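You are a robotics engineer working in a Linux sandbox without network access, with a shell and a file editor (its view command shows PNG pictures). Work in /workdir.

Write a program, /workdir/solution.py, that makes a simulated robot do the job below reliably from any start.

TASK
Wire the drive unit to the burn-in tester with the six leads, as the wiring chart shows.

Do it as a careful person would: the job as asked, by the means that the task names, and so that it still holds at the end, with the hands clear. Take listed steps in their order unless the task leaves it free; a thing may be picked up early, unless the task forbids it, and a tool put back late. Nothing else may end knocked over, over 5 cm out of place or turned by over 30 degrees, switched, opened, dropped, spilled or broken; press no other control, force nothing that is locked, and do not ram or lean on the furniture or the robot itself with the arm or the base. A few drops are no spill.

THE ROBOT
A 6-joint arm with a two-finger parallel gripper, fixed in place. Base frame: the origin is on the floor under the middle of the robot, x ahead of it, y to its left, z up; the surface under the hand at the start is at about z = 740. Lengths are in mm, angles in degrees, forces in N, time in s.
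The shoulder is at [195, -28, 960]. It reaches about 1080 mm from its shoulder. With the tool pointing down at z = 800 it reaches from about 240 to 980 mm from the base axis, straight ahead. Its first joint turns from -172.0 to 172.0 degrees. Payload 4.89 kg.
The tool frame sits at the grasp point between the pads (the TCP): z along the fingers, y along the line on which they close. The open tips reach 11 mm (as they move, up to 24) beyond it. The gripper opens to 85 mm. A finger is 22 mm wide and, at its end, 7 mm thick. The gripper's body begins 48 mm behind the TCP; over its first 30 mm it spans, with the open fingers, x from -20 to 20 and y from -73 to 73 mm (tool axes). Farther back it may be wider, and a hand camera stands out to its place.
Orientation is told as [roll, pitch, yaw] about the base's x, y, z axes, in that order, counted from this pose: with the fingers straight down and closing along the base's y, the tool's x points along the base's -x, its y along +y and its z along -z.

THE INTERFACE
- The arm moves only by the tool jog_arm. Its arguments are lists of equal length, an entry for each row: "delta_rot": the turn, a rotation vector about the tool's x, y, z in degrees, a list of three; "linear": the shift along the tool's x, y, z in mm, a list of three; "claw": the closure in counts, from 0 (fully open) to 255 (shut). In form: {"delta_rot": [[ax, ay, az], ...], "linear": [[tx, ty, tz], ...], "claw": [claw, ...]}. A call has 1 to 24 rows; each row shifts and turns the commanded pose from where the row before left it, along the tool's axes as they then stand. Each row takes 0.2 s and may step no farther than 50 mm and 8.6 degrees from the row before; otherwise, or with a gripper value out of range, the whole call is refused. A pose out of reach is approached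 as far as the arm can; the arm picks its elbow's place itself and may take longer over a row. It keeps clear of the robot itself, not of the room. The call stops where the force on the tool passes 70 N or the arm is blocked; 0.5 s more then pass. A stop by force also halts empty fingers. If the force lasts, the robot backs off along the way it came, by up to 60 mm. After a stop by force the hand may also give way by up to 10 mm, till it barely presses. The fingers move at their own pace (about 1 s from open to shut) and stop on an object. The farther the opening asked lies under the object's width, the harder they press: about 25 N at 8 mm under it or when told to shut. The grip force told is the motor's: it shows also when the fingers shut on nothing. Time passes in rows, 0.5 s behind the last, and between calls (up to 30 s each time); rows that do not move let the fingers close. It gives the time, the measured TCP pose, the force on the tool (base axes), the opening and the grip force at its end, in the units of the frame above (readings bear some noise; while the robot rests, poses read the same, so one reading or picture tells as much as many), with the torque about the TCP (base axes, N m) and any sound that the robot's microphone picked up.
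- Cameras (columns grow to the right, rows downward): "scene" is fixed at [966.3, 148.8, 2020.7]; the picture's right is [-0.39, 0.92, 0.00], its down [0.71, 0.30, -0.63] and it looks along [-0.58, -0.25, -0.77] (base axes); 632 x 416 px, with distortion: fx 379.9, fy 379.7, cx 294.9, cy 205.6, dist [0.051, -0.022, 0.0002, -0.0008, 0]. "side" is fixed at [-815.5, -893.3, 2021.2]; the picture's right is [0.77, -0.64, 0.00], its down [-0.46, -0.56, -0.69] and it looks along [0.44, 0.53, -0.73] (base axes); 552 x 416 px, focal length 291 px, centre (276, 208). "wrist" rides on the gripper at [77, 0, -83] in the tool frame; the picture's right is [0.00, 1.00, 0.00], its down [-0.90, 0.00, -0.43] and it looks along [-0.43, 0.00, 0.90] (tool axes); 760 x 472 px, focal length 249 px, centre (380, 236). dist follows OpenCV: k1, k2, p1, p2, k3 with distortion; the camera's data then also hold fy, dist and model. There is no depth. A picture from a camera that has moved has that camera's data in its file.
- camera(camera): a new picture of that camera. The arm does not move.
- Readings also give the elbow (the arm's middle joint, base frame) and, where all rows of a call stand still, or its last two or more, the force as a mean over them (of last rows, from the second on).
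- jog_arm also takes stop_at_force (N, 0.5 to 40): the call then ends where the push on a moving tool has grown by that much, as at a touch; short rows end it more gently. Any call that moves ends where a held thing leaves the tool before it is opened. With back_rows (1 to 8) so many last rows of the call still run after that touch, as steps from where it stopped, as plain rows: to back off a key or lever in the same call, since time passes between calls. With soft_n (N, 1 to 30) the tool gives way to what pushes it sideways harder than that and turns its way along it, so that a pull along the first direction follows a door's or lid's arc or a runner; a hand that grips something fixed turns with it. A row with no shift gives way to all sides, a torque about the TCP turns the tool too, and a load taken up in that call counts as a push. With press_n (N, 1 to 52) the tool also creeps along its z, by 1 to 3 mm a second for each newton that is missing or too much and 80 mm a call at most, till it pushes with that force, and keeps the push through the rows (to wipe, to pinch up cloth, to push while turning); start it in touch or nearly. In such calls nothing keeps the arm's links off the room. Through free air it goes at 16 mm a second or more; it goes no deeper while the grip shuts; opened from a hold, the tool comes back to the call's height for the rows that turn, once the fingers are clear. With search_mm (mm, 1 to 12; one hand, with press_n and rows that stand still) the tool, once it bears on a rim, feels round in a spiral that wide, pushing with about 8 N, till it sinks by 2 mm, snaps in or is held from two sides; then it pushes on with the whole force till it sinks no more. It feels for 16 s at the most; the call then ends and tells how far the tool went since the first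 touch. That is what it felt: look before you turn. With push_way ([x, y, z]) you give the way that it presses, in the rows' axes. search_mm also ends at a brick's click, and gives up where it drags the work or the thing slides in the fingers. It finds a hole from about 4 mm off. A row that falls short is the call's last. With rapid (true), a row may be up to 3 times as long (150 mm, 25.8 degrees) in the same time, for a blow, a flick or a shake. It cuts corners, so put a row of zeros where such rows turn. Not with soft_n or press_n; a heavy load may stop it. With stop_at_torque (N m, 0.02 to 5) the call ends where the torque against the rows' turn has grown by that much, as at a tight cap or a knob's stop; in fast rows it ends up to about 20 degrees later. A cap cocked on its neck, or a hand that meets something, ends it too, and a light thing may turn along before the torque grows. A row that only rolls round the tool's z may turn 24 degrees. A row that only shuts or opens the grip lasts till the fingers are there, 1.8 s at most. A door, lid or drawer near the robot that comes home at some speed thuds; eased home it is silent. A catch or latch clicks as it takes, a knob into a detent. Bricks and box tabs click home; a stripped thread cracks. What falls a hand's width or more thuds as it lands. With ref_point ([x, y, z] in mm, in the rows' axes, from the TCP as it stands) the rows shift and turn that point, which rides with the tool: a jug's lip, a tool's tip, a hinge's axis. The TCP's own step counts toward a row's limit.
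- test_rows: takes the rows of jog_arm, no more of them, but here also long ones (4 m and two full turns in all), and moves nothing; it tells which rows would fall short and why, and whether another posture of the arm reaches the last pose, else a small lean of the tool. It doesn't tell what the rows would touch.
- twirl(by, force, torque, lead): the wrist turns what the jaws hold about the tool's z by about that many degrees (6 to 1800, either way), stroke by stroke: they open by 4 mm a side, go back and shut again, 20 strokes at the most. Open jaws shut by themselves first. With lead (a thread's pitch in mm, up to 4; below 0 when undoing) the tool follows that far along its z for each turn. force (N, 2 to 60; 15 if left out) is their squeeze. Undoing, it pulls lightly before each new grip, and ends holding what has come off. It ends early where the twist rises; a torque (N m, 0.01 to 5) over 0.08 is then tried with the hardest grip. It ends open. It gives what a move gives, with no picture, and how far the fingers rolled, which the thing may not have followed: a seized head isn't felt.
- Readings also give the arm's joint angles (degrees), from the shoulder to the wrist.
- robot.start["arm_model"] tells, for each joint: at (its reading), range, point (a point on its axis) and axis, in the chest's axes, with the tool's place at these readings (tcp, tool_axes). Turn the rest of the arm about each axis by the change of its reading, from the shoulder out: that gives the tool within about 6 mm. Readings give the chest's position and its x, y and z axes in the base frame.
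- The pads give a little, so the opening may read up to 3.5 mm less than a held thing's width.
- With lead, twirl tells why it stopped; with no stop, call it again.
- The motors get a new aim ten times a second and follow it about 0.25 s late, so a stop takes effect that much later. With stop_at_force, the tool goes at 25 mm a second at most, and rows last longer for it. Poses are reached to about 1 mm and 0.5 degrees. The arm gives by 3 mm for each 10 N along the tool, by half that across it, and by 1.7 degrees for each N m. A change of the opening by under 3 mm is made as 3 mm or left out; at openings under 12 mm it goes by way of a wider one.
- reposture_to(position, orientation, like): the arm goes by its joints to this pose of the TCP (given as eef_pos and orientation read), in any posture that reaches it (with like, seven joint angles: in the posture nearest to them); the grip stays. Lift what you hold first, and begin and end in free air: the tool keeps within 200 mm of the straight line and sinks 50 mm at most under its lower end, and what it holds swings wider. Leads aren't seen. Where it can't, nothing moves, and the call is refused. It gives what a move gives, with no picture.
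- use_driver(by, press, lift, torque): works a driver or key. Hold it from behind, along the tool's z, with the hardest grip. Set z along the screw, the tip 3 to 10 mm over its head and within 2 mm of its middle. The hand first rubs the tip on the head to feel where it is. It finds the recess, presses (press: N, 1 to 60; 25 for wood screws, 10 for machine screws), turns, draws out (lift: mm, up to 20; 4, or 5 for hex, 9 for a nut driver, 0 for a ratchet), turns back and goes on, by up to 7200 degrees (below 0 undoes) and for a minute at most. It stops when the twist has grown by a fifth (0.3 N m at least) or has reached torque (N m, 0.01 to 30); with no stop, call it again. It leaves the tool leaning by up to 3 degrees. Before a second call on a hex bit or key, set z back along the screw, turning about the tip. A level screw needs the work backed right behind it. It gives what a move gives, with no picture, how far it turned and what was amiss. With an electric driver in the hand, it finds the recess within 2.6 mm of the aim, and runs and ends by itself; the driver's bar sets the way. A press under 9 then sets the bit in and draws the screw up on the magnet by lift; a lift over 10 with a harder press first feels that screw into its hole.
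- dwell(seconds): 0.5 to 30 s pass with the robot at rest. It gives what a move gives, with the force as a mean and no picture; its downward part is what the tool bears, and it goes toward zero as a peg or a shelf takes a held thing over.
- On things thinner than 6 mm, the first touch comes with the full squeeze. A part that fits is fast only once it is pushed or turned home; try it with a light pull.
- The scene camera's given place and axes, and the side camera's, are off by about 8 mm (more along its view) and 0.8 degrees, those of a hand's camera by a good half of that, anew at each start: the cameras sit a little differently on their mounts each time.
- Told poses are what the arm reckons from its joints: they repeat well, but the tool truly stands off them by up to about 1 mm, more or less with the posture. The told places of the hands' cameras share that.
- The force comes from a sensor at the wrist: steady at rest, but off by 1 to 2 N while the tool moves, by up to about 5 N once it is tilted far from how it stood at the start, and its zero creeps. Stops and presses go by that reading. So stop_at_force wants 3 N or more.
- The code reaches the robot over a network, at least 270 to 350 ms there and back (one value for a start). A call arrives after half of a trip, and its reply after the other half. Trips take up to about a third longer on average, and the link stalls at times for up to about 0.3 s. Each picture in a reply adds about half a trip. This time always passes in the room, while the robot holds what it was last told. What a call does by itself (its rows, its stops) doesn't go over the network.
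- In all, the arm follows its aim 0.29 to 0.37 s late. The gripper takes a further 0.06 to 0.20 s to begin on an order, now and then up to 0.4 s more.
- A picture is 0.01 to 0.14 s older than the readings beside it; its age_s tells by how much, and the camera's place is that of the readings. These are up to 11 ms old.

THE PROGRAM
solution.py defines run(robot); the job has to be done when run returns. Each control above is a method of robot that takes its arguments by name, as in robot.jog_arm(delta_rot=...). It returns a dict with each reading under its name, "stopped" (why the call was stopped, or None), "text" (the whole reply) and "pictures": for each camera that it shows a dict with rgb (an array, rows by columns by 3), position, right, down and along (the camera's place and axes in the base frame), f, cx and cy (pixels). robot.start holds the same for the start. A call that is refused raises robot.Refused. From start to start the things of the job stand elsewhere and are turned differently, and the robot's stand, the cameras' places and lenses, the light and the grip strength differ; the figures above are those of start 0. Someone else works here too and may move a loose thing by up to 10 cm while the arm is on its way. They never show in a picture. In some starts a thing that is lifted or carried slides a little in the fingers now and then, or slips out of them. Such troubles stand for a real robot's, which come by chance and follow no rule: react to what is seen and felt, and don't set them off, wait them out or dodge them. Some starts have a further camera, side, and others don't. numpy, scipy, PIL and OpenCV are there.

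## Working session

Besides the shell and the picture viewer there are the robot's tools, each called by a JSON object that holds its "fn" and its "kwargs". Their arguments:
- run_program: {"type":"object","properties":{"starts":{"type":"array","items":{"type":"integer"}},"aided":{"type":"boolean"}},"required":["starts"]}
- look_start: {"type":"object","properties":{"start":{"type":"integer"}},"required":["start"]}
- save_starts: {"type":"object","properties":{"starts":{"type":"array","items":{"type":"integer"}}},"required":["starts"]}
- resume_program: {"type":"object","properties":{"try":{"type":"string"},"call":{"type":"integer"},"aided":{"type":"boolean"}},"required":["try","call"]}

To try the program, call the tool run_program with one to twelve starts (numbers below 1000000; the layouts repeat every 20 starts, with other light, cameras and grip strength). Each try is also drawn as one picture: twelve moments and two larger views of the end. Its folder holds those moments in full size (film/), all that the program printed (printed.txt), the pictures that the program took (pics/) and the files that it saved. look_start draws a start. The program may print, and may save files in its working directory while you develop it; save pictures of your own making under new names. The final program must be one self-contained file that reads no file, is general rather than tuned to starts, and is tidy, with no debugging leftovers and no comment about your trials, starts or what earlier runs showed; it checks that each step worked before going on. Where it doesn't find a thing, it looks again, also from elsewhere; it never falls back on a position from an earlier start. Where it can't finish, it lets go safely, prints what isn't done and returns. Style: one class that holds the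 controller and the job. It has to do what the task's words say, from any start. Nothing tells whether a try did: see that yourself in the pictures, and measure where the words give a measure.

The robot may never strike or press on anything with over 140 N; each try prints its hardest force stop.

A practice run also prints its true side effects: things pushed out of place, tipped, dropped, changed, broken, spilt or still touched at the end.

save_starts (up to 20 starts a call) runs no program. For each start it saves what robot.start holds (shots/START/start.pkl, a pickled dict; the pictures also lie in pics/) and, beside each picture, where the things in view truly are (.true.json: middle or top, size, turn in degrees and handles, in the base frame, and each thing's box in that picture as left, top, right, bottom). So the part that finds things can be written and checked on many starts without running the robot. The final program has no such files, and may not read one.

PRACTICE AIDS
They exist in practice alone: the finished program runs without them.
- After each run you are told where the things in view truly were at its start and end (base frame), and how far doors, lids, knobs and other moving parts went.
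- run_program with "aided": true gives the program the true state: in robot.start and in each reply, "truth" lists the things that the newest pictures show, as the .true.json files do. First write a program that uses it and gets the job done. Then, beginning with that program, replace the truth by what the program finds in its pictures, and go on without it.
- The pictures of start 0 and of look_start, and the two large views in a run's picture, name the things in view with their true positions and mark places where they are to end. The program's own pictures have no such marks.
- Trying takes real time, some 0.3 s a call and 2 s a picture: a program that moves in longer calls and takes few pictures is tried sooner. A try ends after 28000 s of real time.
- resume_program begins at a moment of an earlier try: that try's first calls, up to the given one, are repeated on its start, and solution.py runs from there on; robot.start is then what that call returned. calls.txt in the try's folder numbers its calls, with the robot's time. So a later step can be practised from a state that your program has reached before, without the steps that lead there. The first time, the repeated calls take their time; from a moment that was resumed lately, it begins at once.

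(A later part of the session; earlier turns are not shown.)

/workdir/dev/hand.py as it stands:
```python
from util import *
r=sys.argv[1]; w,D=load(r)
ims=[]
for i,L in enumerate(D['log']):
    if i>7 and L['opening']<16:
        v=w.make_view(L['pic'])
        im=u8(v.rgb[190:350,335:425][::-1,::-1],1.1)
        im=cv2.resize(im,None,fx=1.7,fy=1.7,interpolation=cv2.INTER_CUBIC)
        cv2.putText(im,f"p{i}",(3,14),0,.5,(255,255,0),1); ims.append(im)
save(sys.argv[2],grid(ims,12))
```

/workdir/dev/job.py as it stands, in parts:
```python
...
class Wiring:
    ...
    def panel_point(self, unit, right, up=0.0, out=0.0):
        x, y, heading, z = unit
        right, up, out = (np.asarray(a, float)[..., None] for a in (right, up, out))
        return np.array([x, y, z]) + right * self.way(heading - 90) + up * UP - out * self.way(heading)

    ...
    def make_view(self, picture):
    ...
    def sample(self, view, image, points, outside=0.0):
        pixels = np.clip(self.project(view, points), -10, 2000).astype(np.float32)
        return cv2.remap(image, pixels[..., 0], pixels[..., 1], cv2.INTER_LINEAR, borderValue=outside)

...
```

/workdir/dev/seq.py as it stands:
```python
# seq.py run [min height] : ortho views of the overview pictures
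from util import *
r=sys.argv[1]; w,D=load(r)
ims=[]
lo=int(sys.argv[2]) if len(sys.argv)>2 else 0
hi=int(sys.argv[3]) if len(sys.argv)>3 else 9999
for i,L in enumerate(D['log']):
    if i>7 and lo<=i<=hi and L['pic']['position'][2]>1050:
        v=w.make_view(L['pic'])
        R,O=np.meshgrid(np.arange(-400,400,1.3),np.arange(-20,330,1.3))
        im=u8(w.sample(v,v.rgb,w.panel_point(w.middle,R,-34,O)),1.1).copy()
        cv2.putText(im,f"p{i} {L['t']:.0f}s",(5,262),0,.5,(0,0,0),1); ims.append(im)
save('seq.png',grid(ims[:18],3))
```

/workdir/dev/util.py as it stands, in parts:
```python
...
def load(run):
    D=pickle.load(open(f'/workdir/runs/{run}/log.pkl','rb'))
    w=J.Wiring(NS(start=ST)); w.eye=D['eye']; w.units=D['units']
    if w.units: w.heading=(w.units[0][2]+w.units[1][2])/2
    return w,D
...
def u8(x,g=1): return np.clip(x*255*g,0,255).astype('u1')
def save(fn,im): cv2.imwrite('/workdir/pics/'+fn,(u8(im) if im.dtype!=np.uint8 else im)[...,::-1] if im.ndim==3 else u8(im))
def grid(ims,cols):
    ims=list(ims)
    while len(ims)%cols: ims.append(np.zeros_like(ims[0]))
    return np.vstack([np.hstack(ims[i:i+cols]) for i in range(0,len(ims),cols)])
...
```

```bash
cd /workdir/dev && sed -n 303,512p job.py
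```

```text
    def likeness(word, other):
        word, other = (cv2.GaussianBlur(w, (0, 0), 1.5) for w in (word, other))
        frame = cv2.copyMakeBorder(word, 2, 2, 4, 4, cv2.BORDER_CONSTANT)
        return max(cv2.matchTemplate(frame, cv2.resize(other, (width, 24)), cv2.TM_CCOEFF_NORMED).max()
                   for width in (92, 96, 100))

    def chart_rows(self, view):
        """Find the chart by its pairs of coloured bars. Gives each colour's two labels and the chart's offset."""
        right, up = np.meshgrid(np.arange(-350.0, 350), np.arange(400.0, 20, -1))
        sheet = self.sample(view, view.rgb, self.panel_point(self.middle, right, up, -220))
        masks = {colour: hue > 0.5 for colour, hue in self.hues(sheet).items()}
        grey = sheet.max(2)
        masks["black"] = grey < 0.4 * cv2.morphologyEx(grey, cv2.MORPH_CLOSE, np.ones((25, 1)))
        bars = {}
        for colour, mask in masks.items():
            mask = cv2.morphologyEx(mask.astype(np.uint8), cv2.MORPH_OPEN, np.ones((5, 25)))
            _, _, stats, centres = cv2.connectedComponentsWithStats(mask)
            found = [c for c, s in zip(centres, stats) if 40 < s[2] < 85 and s[3] < 22]
            pairs = [(a, b) for a, b in itertools.permutations(found, 2)
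                     if 90 < b[0] - a[0] < 150 and abs(b[1] - a[1]) < 20]
            if len(pairs) != 1:
                return None
            bars[colour] = np.array(pairs[0])
        heights = np.sort([pair[:, 1].mean() for pair in bars.values()])
        rows = {colour: round((pair[:, 1].mean() - heights[0]) / np.median(np.diff(heights)))
                for colour, pair in bars.items()}
        flat = [(side * 60, rows[colour] * 32) for colour in bars for side in (-1, 1)]
        warp = cv2.findHomography(np.array(flat, float), np.concatenate(list(bars.values())))[0]

        def label(row, side):
            grid = np.dstack(np.meshgrid(side * 137 + np.arange(-42, 42, 0.5), row * 32 + np.arange(-10, 10, 0.5)))
            return cv2.remap(sheet, cv2.perspectiveTransform(grid, warp).astype(np.float32), None, cv2.INTER_LINEAR)

        spare = [row for row in range(max(rows.values()) - 5, 6) if row not in rows.values()]
        if warp is None or not spare:
            return None
        rows["white"] = max(spare, key=lambda row: min(label(row, side).std() for side in (-1, 1)))
        words = {colour: [self.word(label(row, side)) for side in (-1, 1)] for colour, row in rows.items()}
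        return words, np.mean(list(bars.values()), (0, 1))[0] - 350

    def panel_words(self, view, number):
        return [self.word(self.panel_image(view, self.units[number], (index - 2.5) * PITCH + np.arange(-17.4, 17.5, 0.2),
                                           np.arange(28, 13, -0.2))) for index in range(6)]

    def read_chart(self):
        """Match the chart's labels with those over the sockets, looking again from elsewhere while that is unsure."""
        offset = 0.0
        for up, out, tilt in ((215, 130, 66), (230, 100, 66), (200, 170, 72), (250, 200, 62)):
            self.move((self.panel_point(self.middle, 0.7 * offset, up, out), self.attitude(self.heading, tilt)))
            rows = self.chart_rows(self.look())
            if rows is None:
                continue
            labels, offset = rows
            columns = []
            for number, words in enumerate(self.words):
                scores = np.array([[self.likeness(pair[number], word) for word in words] for pair in labels.values()])
                second, best = sorted(itertools.permutations(range(6)), key=lambda order: scores[range(6), order].sum())[-2:]
                if scores[range(6), best].min() > 0.6 and (scores[range(6), best] - scores[range(6), second]).sum() > 0.06:
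                    columns.append(best)
            if len(columns) == 2:
                self.plan = dict(zip(labels, zip(*columns)))
                return True
        return False

    # ------------------------------------------------------------ leads
    def in_units(self, points, margin=0.0):
        inside = np.zeros(points.shape[:-1], bool)
        for unit in self.units:
            offset = points - self.panel_point(unit, 0, 0, -UNIT_SIZE[1] / 2)
            inside |= (np.abs(offset @ self.way(unit[2] + 90)) < UNIT_SIZE[0] / 2 + margin) \
                & (np.abs(offset @ self.way(unit[2])) < UNIT_SIZE[1] / 2 + margin) \
                & (points[..., 2] < BENCH_Z + UNIT_SIZE[2] + margin)
        return inside

    def lead_masks(self, view):
        """How strongly each pixel shows each lead's colour; black and white are judged against the bench nearby."""
        rgb = cv2.GaussianBlur(view.rgb, (0, 0), 0.6)
        masks = self.hues(rgb)
        plain = 1 - np.clip(2 * np.max(list(masks.values()), 0), 0, 1)
        red, green, blue = cv2.split(cv2.blur(rgb, (3, 3)))
        bare = ((red < 0.78 * green) & (red > 0.5 * green) & (np.abs(blue - green) < 0.13 * green) & (green > 0.15))
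        bare = cv2.erode(bare.astype(np.float32), np.ones((3, 3)))
        weights = [(cv2.GaussianBlur(bare * green, (0, 0), s), cv2.GaussianBlur(bare, (0, 0), s)) for s in (5, 20)]
        bench = (weights[0][0] + 0.05 * weights[1][0] + 1e-4 * BENCH_RGB[1]) / (weights[0][1] + 0.05 * weights[1][1] + 1e-4)
        shade = rgb / (bench[..., None] * BENCH_RGB / BENCH_RGB[1])
        masks["black"] = plain * np.clip((0.85 - shade[..., 1]) / 0.4, 0, 1) \
            * np.clip((rgb[..., 0] / (rgb[..., 1] + 1e-3) - 0.7) / 0.1, 0.3, 1)
        masks["white"] = plain * np.clip((shade[..., 0] - 1.25) / 0.6, 0, 1)
        return masks

    @staticmethod
    def outline(colour, step):
        """Weights on a grid round a plug (ahead of its shoulder, to its left): for it inside, against it outside."""
        kind = KINDS[colour]
        ahead, left = np.meshgrid(np.arange(-50, 18, step) + step / 2, np.abs(np.arange(-11, 11, step) + step / 2))
        half = np.interp(ahead, [-kind.length - 14, -kind.length - 0.1, -kind.length, 0, 0.1],
                         [2, 3.5, kind.width / 2, kind.width / 2, 0])
        weight = np.where(left < half, np.where(left < 2.5, 0.6, 1.0), -0.6 * ((left < half + 4.5) | (ahead > 0)))
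        nose = (ahead > 0) & (ahead < kind.nose) & (left < kind.nose_width / 2)
        weight[nose] = {"white": 0.5, "black": 0.0}.get(colour, -0.6)
        return (weight / weight[weight > 0].sum()).astype(np.float32)

    def fit_plug(self, view, plug, reach, turns, step):
        """The best match of a plug's outline near the given pose. A plug's point is the middle of its shoulder."""
        kernel, count = self.outline(plug.colour, step), round(reach / step)
        along, across = np.meshgrid((np.arange(-count, kernel.shape[1] + count) + 0.5) * step - 50,
                                    (np.arange(-count, kernel.shape[0] + count) + 0.5) * step - 11)
        fits = []
        for heading in plug.heading + np.asarray(turns, float):
            forward, sideways = self.way(heading), self.way(heading + 90)
            origin = plug.point + 14 * (forward - self.way(plug.heading))
            patch = self.sample(view, view.masks[plug.colour], origin + along[..., None] * forward + across[..., None] * sideways)
            _, score, _, (i, j) = cv2.minMaxLoc(cv2.matchTemplate(patch, kernel, cv2.TM_CCORR))
            fits.append(Plug(plug.colour, origin + step * ((i - count) * forward + (j - count) * sideways),
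                             self.bearing(forward), score))
        return max(fits, key=lambda fit: fit.score)

    def along(self, plug, ahead):
        return plug.point + np.asarray(ahead, float)[..., None] * self.way(plug.heading)

    def open_sockets(self, colour):
        return [number for number in (0, 1) if (colour, number) not in self.seated]

    def socket(self, colour, number, out=0.0):
        return self.panel_point(self.units[number], (self.plan[colour][number] - 2.5) * PITCH, 0, out)

    def find_plugs(self, view, colour):
        """The plugs of this colour that lie on the bench, best match first."""
        right, out = np.meshgrid(np.arange(-600.0, 600, 2), np.arange(-150.0, 380, 2))
        points = self.panel_point(self.middle, right, BENCH_Z + KINDS[colour].height / 2 - SOCKET_Z, out)
        sight = self.camera(view)[0] - points
        sight /= sight[..., 2:]
        hidden = self.project(view, points)[..., 1] > CLEAR_ROWS + 25
        for height in (0, 25, 50, 75, 98):
            hidden |= self.in_units(points + sight * height, 2)
        for number in {0, 1} - set(self.open_sockets(colour)):
            for gap in (5, 15, 25, 35):
                hidden |= np.linalg.norm(points + sight * (SOCKET_Z - points[..., 2:]) - self.socket(colour, number, gap), axis=2) < 10
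        mask = self.sample(view, view.masks[colour], points) * ~hidden
        blobs = cv2.GaussianBlur(mask, (0, 0), 2.5) - cv2.GaussianBlur(mask, (0, 0), 8)
        fits = []
        for _ in range(8):
            _, peak, _, (i, j) = cv2.minMaxLoc(blobs)
            if peak < 0.15:
                break
            cv2.circle(blobs, (i, j), 10, 0, -1)
            rough = self.fit_plug(view, Plug(colour, points[j, i] + 14 * self.way(0.0), 0.0, 0), 10, range(0, 360, 10), 1.0)
            fit = self.fit_plug(view, rough, 3, range(-8, 9), 0.5)
            if not hidden.flat[np.linalg.norm(points - self.along(fit, -14), axis=2).argmin()]:
                fits.append(fit)
        plugs = []
        for fit in sorted(fits, key=lambda fit: -fit.score):
            apart = [np.linalg.norm(self.along(fit, -14) - self.along(other, np.arange(-28, 8, 4)), axis=1).min() for other in plugs]
            if fit.score > 0.3 and min(apart, default=99) > 9:
                plugs.append(fit)
        return plugs[:len(self.open_sockets(colour))]

    def trace(self, view, plug, count):
        """Points 6 mm apart along a plug and its cable, from the shoulder on."""
        others = np.max([mask for colour, mask in view.masks.items() if colour != plug.colour], 0)
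        ridge = cv2.GaussianBlur(np.maximum(view.masks[plug.colour], 0.25 * others), (0, 0), 1.2)
        chain, heading = list(self.along(plug, -np.arange(0, 42, 6))), plug.heading + 180
        turns = np.arange(-39, 40, 3.0)
        while len(chain) < count:
            probes = chain[-1] - 2 * UP + np.arange(4, 20, 2)[:, None, None] * self.way(heading + turns)
            evidence = self.sample(view, ridge, probes).mean(0)
            best = np.argmax(evidence * (1 - np.abs(turns) / 200))
            if evidence[best] < 0.15:
                break
            heading += turns[best]
            chain.append(chain[-1] + 6 * self.way(heading))
        return np.array(chain)

    def obstacles(self, view, plug, chain):
        """A picture of all that is not bare bench, but for this plug and this stretch of its cable."""
        own = np.zeros(view.rgb.shape[:2], np.uint8)
        scale = view.f / ((plug.point - view.told) @ view.axes[:, 2])
        body = self.along(plug, [KINDS[plug.colour].nose - 6, -KINDS[plug.colour].length])
        for points, width in ((body, KINDS[plug.colour].width + 6), (chain, 11)):
            cv2.polylines(own, [np.round(self.project(view, points) * 8).astype(np.int32)], False, 1, round(width * scale), shift=3)
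        taken = np.zeros(own.shape, np.float32)
        for colour, mask in view.masks.items():
            taken[(mask > 0.55) & ((own == 0) | (colour not in (plug.colour, "black", "white")))] = 1
        return taken

    def clutter(self, view, taken, grips, headings, length, width):
        """The area of obstacles in rectangles round these grip points."""
        ahead, left = (a.ravel() for a in np.meshgrid(np.arange(-length / 2, length / 2 + 1, 2), np.arange(-width / 2, width / 2 + 1, 2)))
        headings = np.reshape(headings, (-1, 1))
        points = np.reshape(grips, (-1, 1, 3)) + ahead[:, None] * self.way(headings) + left[:, None] * self.way(headings + 90)
        return 4 * self.sample(view, taken, points, 1.0).sum(1)

    def grasp_pose(self, grip, heading, floor=BENCH_Z):
        """The tool's pose with the fingers' ends round this point, their lowest corner at this height."""
        rot = self.attitude(heading, TILT)
        return np.r_[grip[:2], floor + 11 * np.sin(np.radians(TILT))] - FINGER_END * rot[:, 2], rot

    def hand_fits(self, grip, heading):
        """Whether the wrist can turn so far and the nearly shut hand stays clear of the units."""
        pos, rot = self.grasp_pose(grip, heading)
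        return abs(heading - self.heading) < 125 and not self.in_units(pos + HAND @ rot.T, 3).any()

    def crowding(self, view, plug):
        """The area of what is in the fingers' way at this plug."""
        kind = KINDS[plug.colour]
        grip = self.along(plug, -kind.grip)
        if not self.hand_fits(grip, plug.heading):
            return 1000.0
        return self.clutter(view, self.obstacles(view, plug, self.trace(view, plug, 10)), grip, plug.heading, 24, kind.width + 24)[0]
```

```bash
cd /workdir/dev && python3 brief.py 010_start0 010_start1 010_start12 010_start8; nproc; free -g
```

```text
== 010_start0

31s p9 c19 blue0 h23 s0.82/0.90 pre(0.85,2,0.6) dn1.8 g12.4 st12.4 push17.0+
62s p15 c37 blue1 h-40 s0.82/0.90 pre(0.87,2,-0.9) dn1.6 g12.1 st12.1 push17.7+
91s p21 c55 green1 h20 s0.80/0.88 pre(0.85,3,0.7) dn1.6 g14.0 st14.0 push11.3+
121s p27 c73 green0 h39 s0.82/0.89 cr79 DRAW 9.7 dn1.7 PINCH 3.60 drawn 3.60
148s p32 c88 green0 h28 s0.79/0.89 cr36 DRAW 3.71 dn1.7 PINCH 3.20 drawn 3.20
177s p37 c103 green0 h44 s0.83/0.90 pre(0.85,4,1.1) dn1.3 g14.0 st14.0 push1.0- SEARCH 7.7 False 14.0 [4.93 -6.0 1.73] HOME 4.30 9.3 True 14.0
222s p43 c126 yellow1 h-10 s0.85/0.90 pre(0.86,2,-0.1) dn1.7 g12.4 st12.4 push16.7+
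253s p49 c144 yellow0 h69 s0.85/0.91 pre(0.86,3,1.0) dn1.9 g12.1 st12.4 push16.1+
284s p55 c162 black1 h-29 s0.70/0.71 pre(0.70,2,-0.7) dn1.5 g12.4 st12.4 push16.2+
315s p61 c180 black0 h70 s0.63/0.66 pre(0.78,1,-0.5) dn1.7 g11.5 st11.5 push16.1+
346s p67 c198 red0 h4 s0.75/0.75 cr193 DRAW 3.17 dn1.8 PINCH 3.20 drawn 3.20
374s p72 c214 red0 h-19 s0.87/0.91 pre(0.88,2,0.1) dn1.7 g12.4 st12.4N push17.2+
403s p78 c232 red1 h-162 s0.31/
409s p80 c236 red1 h-162 s0.31/
415s p82 c240 red1 h-162 s0.31/
421s p84 c244 red1 h-163 s0.31/
427s p86 c248 red1 h-158 s0.30/
433s p88 c252 red1 h-158 s0.31/
439s p90 c256 red1 h-163 s0.31/
445s p92 c260 red1 h-158 s0.30/
451s p94 c264 red1 h-162 s0.32/
457s p96 c268 red1 h-162 s0.31/
463s p98 c272 red1 h-163 s0.31/
468s p100 c276 red1 h-159 s0.32/
474s p102 c280 red1 h-162 s0.32/
480s p104 c284 red1 h-159 s0.32/
== 010_start1

31s p9 c19 blue0 h10 s0.83/0.90 pre(0.85,2,-0.7) dn2.3 g12.5 st12.5 push16.3+
60s p15 c37 blue1 h-42 s0.82/0.89 pre(0.86,2,-0.8) dn2.1 g12.5 st12.5 push16.6+
89s p21 c55 red0 h11 s0.83/0.91 pre(0.87,2,0.4) dn2.2 g12.5 st12.5 push15.9+
119s p27 c73 red1 h-17 s0.83/0.90 pre(0.87,3,0.2) dn2.1 g12.0 st12.0N push16.1+
146s p33 c91 green1 h7 s0.81/0.89 pre(0.85,3,-0.5) dn2.1 g13.9 st13.9 push11.1+
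175s p39 c109 green0 h16 s0.80/0.89 cr91 DRAW 18.8 dn5.6 PINCH 0.00
195s p43 c122 green0 h21 s0.82/0.89 cr16 pre(0.84,4,0.6) dn2.1 g13.9 st13.9 push19.8- HOME 0 7.4 False 13.9
232s p49 c144 white0 h32 s0.81/0.91 pre(0.87,4,-1.0) dn2.0 g13.9 st13.9 push12.1+
263s p55 c162 white1 h-40 s0.79/0.91 cr129 DRAW 13.9 dn2.1 PINCH 3.10 drawn 3.10
291s p60 c177 white1 h-55 s0.86/0.92 pre(0.87,4,-0.9) dn2.2 g13.9 st13.9 push11.9+
321s p66 c195 black1 h-33 s0.69/0.63 pre(0.73,2,-1.6) dn2.1 g12.5 st12.5 push16.1+
352s p72 c213 black0 h53 s0.61/0.62 cr1000 DRAW 9.7 dn4.2 PINCH 3.10 drawn 3.10
378s p77 c228 black0 h65 s0.62/0.65 pre(0.81,2,0.8) dn2.0 g11.5 st11.5 push16.1+
410s p83 c246 yellow1 h14 s0.77/0.87 cr53 DRAW 2.71 dn2.2 PINCH 3.10 drawn SHORT 3.10
436s p88 c261 yellow1 h5 s0.84/0.91 pre(0.84,3,0.3) dn2.2 g12.5 st12.5N push16.8+
466s p94 c279 yellow0 h70 s0.86/0.91 cr2 pre(0.86,2,0.0) dn2.0 g12.0 st12.0 push17.2+
496s p100 c297 green0 h116 s0.31/0.36 cr198 DRAW 8.0 dn2.5 PINCH 0.00
514s p104 c310 green0 h-27 s0.76/
521s p106 c314 green0 h-26 s0.76/
527s p108 c318 green0 h-26 s0.76/
533s p110 c322 green0 h-26 s0.76/
539s p112 c326 green0 h-25 s0.75/
545s p114 c330 green0 h-25 s0.76/
551s p116 c334 green0 h-26 s0.76/
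557s p118 c338 green0 h-27 s0.75/
563s p120 c342 green0 h-26 s0.76/
== 010_start12

32s p9 c19 green1 h14 s0.83/0.89 cr20 DRAW 2.62 dn1.9 PINCH 3.10 drawn 3.10
60s p14 c34 green1 h67 s0.83/0.89 pre(0.81,6,-0.2) dn1.7 g13.9 st13.9N push0.1- SEARCH 12.9 True 13.9 [8.9 -9.3 -1.03]
97s p20 c53 green0 h57 s0.84/0.89 pre(0.85,4,0.6) dn1.4 g13.9 st13.9 push11.7+
128s p26 c71 white0 h-31 s0.84/0.92 pre(0.86,3,0.6) dn1.6 g13.9 st13.9 push12.3+
161s p32 c89 white1 h-70 s0.83/0.92 pre(0.85,4,1.7) dn1.6 g13.9 st13.9 push12.3+
194s p38 c107 black1 h-17 s0.70/0.65 pre(0.77,2,1.3) dn1.8 g12.2 st12.2 push16.4+
226s p44 c125 black0 h66 s0.60/0.67 pre(0.79,2,-0.7) dn1.8 g11.6 st11.6 push16.4+
257s p50 c143 red0 h-22 s0.84/0.91 pre(0.87,4,0.9) dn1.8 g12.2 st12.2 push16.0+
288s p56 c161 red1 h-70 s0.43/0.60 cr258 DRAW 17.9 dn5.3 PINCH 3.10 drawn 3.10
322s p61 c177 red1 h-30 s0.52/0.50 cr181 DRAW 7.2 dn2.0 PINCH 2.40 drawn 2.70
354s p66 c193 red1 h-89 s0.87/0.91 cr12 pre(0.88,3,0.5) dn3.8
372s p69 c203 red1 h-88 s0.88/0.90 cr9 pre(0.88,2,-0.3) dn2.6
391s p72 c213 red1 h-88 s0.86/0.91 cr2 pre(0.88,3,0.9) dn1.8 g15.0
416s p76 c225 red1 h-91 s0.88/0.91 cr0 pre(0.87,3,0.3) dn1.7 g15.0
438s p80 c237 red1 h-92 s0.87/0.91 pre(0.87,2,0.8) dn1.8 g15.0
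464s p84 c249 red1 h-94 s0.86/0.91 pre(0.88,3,-0.2) dn1.7 g15.0
490s p88 c261 red1 h-94 s0.87/0.91 cr1 pre(0.88,3,-0.1) dn1.8 g15.0
516s p92 c273 red1 h-95 s0.87/0.90 cr1 pre(0.88,3,1.8) dn1.7 g15.0
538s p96 c285 red1 h-96 s0.87/0.91 pre(0.88,4,0.5) dn1.8 g11.6 st11.6N push15.0+
570s p102 c303 blue1 h96 s0.85/0.89 pre(0.86,2,0.9) dn1.7 g11.6 st11.6 push16.3+
602s p108 c321 blue0 h110 s0.86/0.88 pre(0.86,2,-0.3) dn1.6 g11.6 st11.6 push16.7+
634s p114 c339 yellow1 h-8 s0.83/0.90 pre(0.84,3,1.1) dn1.7 g12.2 st12.2N push15.8+
665s p120 c357 yellow0 h73 s0.86/0.91 pre(0.87,2,-0.2) dn1.9 g11.6 st11.6 push10.9- HOME 5.1 6.2 True 11.2
== 010_start8

32s p9 c19 red0 h-14 s0.85/0.91 pre(0.87,2,0.3) dn1.7 g12.5 st12.5 push15.9+
64s p15 c37 red1 h-43 s0.85/0.91 pre(0.88,3,1.8) dn1.7 g12.0 st12.0 push15.9+
94s p21 c55 green1 h2 s0.83/0.89 pre(0.86,4,0.2) dn1.9 g13.9 st13.9 push5.6- HOME 6.4 7.1 True 13.9
130s p27 c77 green0 h-2 s0.82/0.89 pre(0.85,3,0.3) dn1.6 g13.9 st13.9 push11.6+
158s p33 c95 blue0 h-27 s0.85/0.89 cr5 pre(0.86,2,0.4) dn1.8 g12.0 st12.0 push15.7+
187s p39 c113 blue1 h-74 s0.86/0.89 pre(0.84,2,-0.1) dn1.8 g11.5 st11.5 push16.0+
220s p45 c131 yellow1 h47 s0.83/0.91 pre(0.83,2,-0.9) dn1.7 g12.5 st12.5 push16.3+
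252s p51 c149 yellow0 h48 s0.83/0.89 cr2 pre(0.84,2,-0.2) dn4.2
269s p54 c159 yellow0 h75 s0.82/0.91 cr1000 DRAW 2.17 dn1.7 PINCH 3.10 drawn 3.10
297s p59 c174 yellow0 h73 s0.84/0.91 pre(0.86,2,0.3) dn1.7 g11.5 st11.5 push16.3+
328s p65 c192 white0 h-1 s0.85/0.91 pre(0.89,4,0.8) dn1.6 g13.9 st13.9 push12.1+
359s p71 c210 white1 h-60 s0.87/0.92 pre(0.88,4,0.1) dn1.5 g13.9 st13.9 push12.1+ STOP None [-119.4 -42.8 34.4] [-0.10 0.40 0.30]
391s p77 c228 black0 h16 s0.73/0.69 pre(0.76,2,0.4) dn1.5 g12.5 st12.5 push16.7+
422s p83 c246 black1 h55 s0.67/0.71 cr1000 DRAW 1.50 dn1.9 PINCH 3.10 drawn 3.10
449s p88 c261 black1 h54 s0.69/0.75 pre(0.78,2,-1.1) dn1.7 g12.5 STOP stopped in row 5: the held thing left the tool; the commanded pose is  st0.00
472s p93 c275 black1 h49 s0.69/0.72 pre(0.79,2,0.7) dn1.8 g12.5 st12.5 push15.6+
2
               total        used        free      shared  buff/cache   available
Mem:               3           0           3           0           0           3
Swap:              0           0           0
```

```bash
cd /workdir/dev && python3 seq.py 010_start0 0 80 && cp ../pics/seq.png ../pics/seq0.png && python3 seq.py 010_start1 0 104 && cp ../pics/seq.png ../pics/seq1.png
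```

```text
(no output)
```

View /workdir/pics/seq0.png

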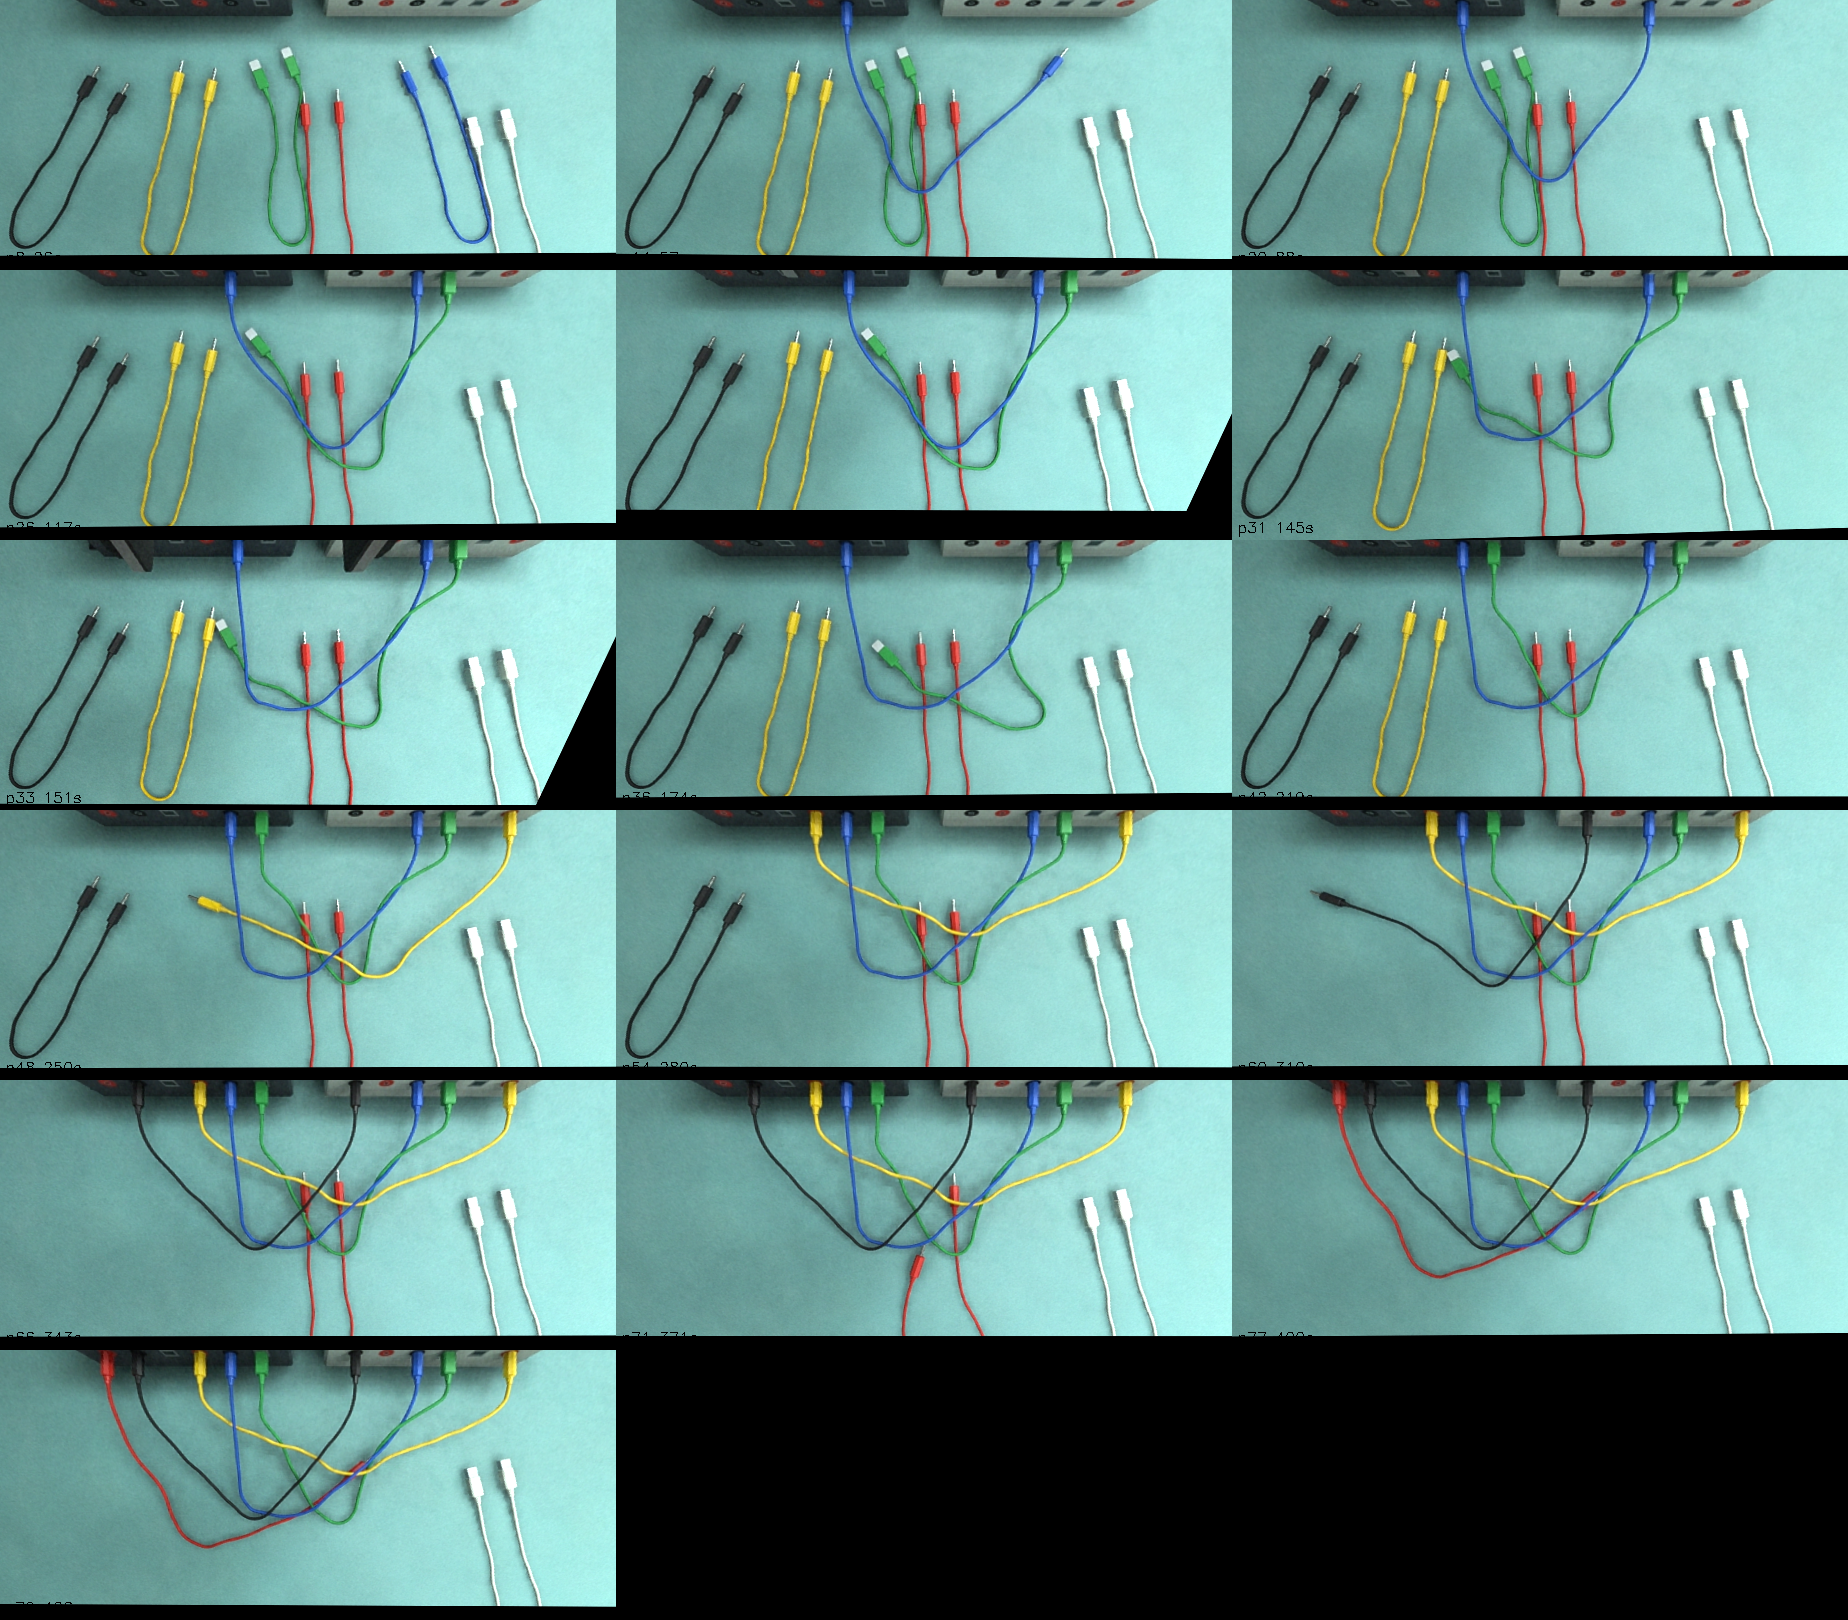

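```bash
cd /workdir/dev && python3 hand.py 010_start1 h1.png
```

```text
(no output)
```

View /workdir/pics/h1.png

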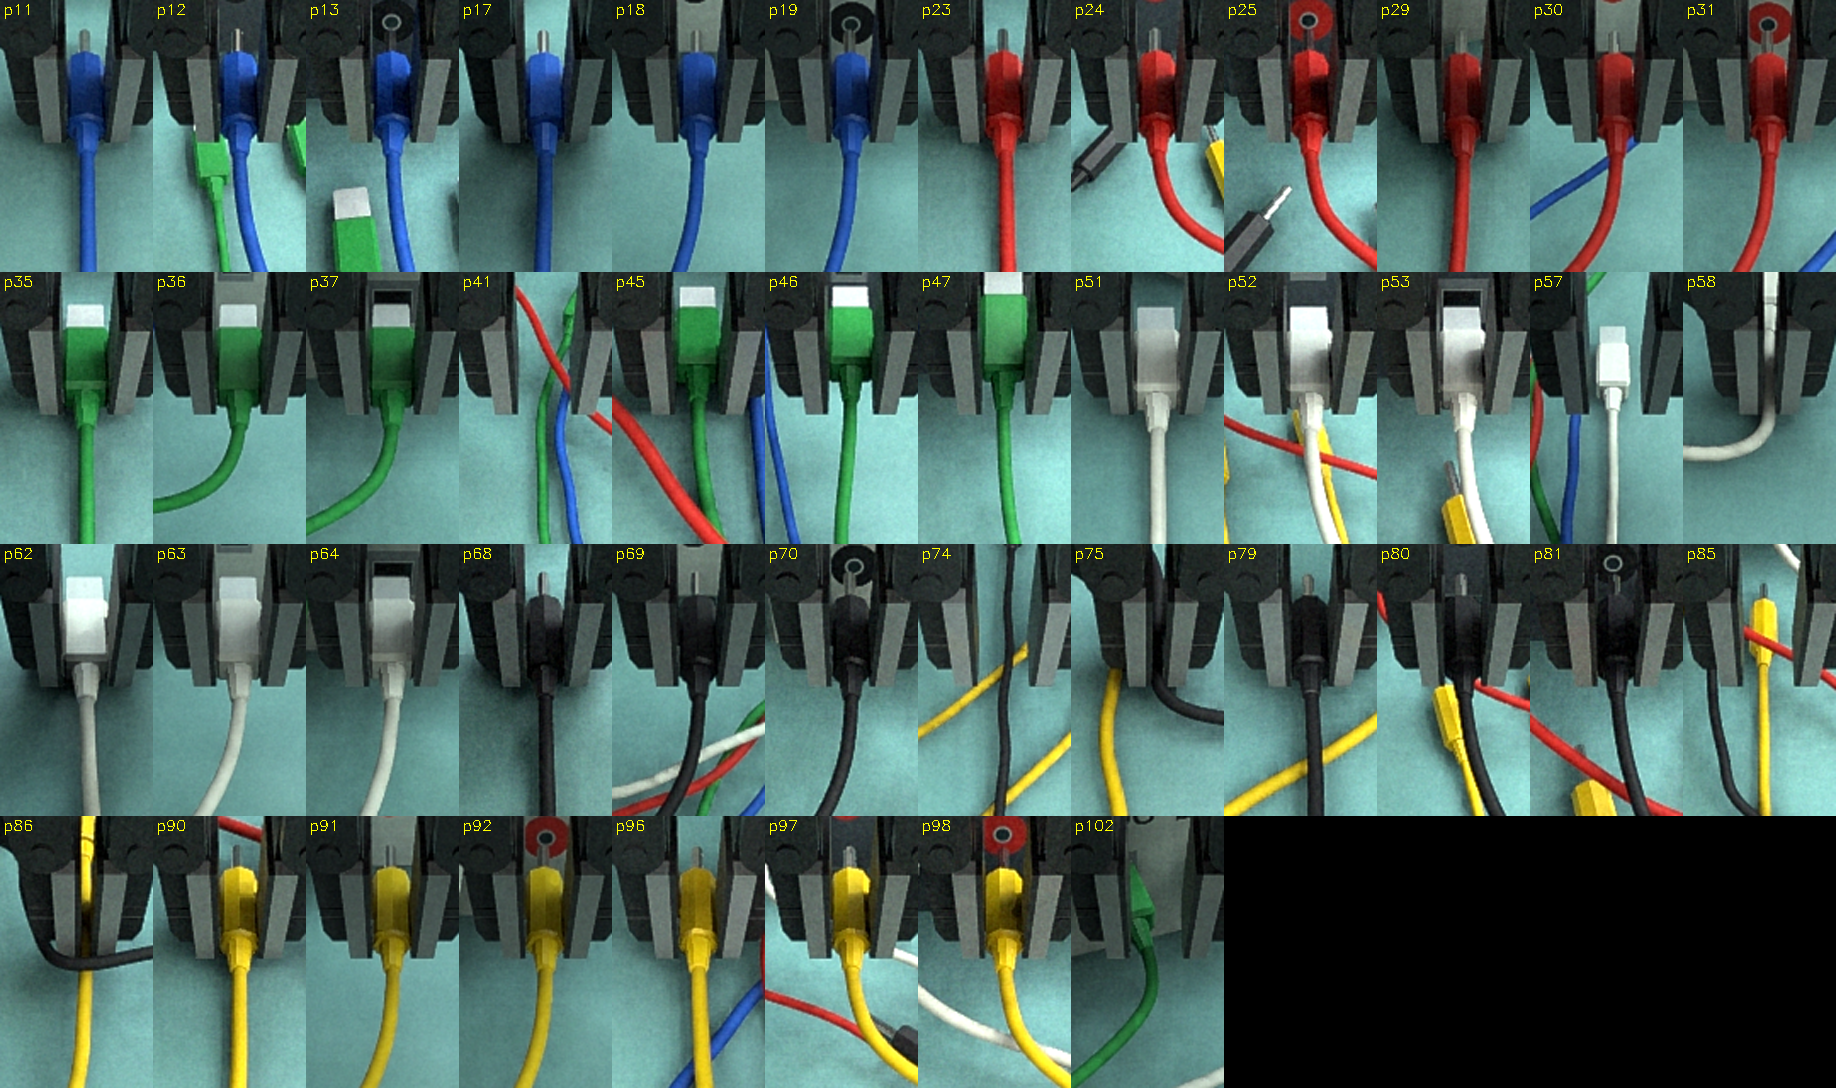

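```bash
cd /workdir/dev && cat > t4.py <<'E'
from util import *
ims=[]
for r in ['010_start12','010_start8','010_start1']:
    w,D=load(r); n=len(D['log'])
    for k,i in enumerate((n-3,n-2)):
        v=w.make_view(D['log'][i]['pic'])
        R,O=np.meshgrid(np.arange(-135,135,.3),np.arange(-15,75,.3))
        im=u8(w.sample(v,v.rgb,w.panel_point(w.units[k],R,0,O)),1.1).copy()
        for o in (0,28): im[int((o+15)/.3),::6]=(255,0,255)
        ims.append(im)
save('t1.png',grid(ims,2))
E
python3 t4.py
```

```text
(no output)
```

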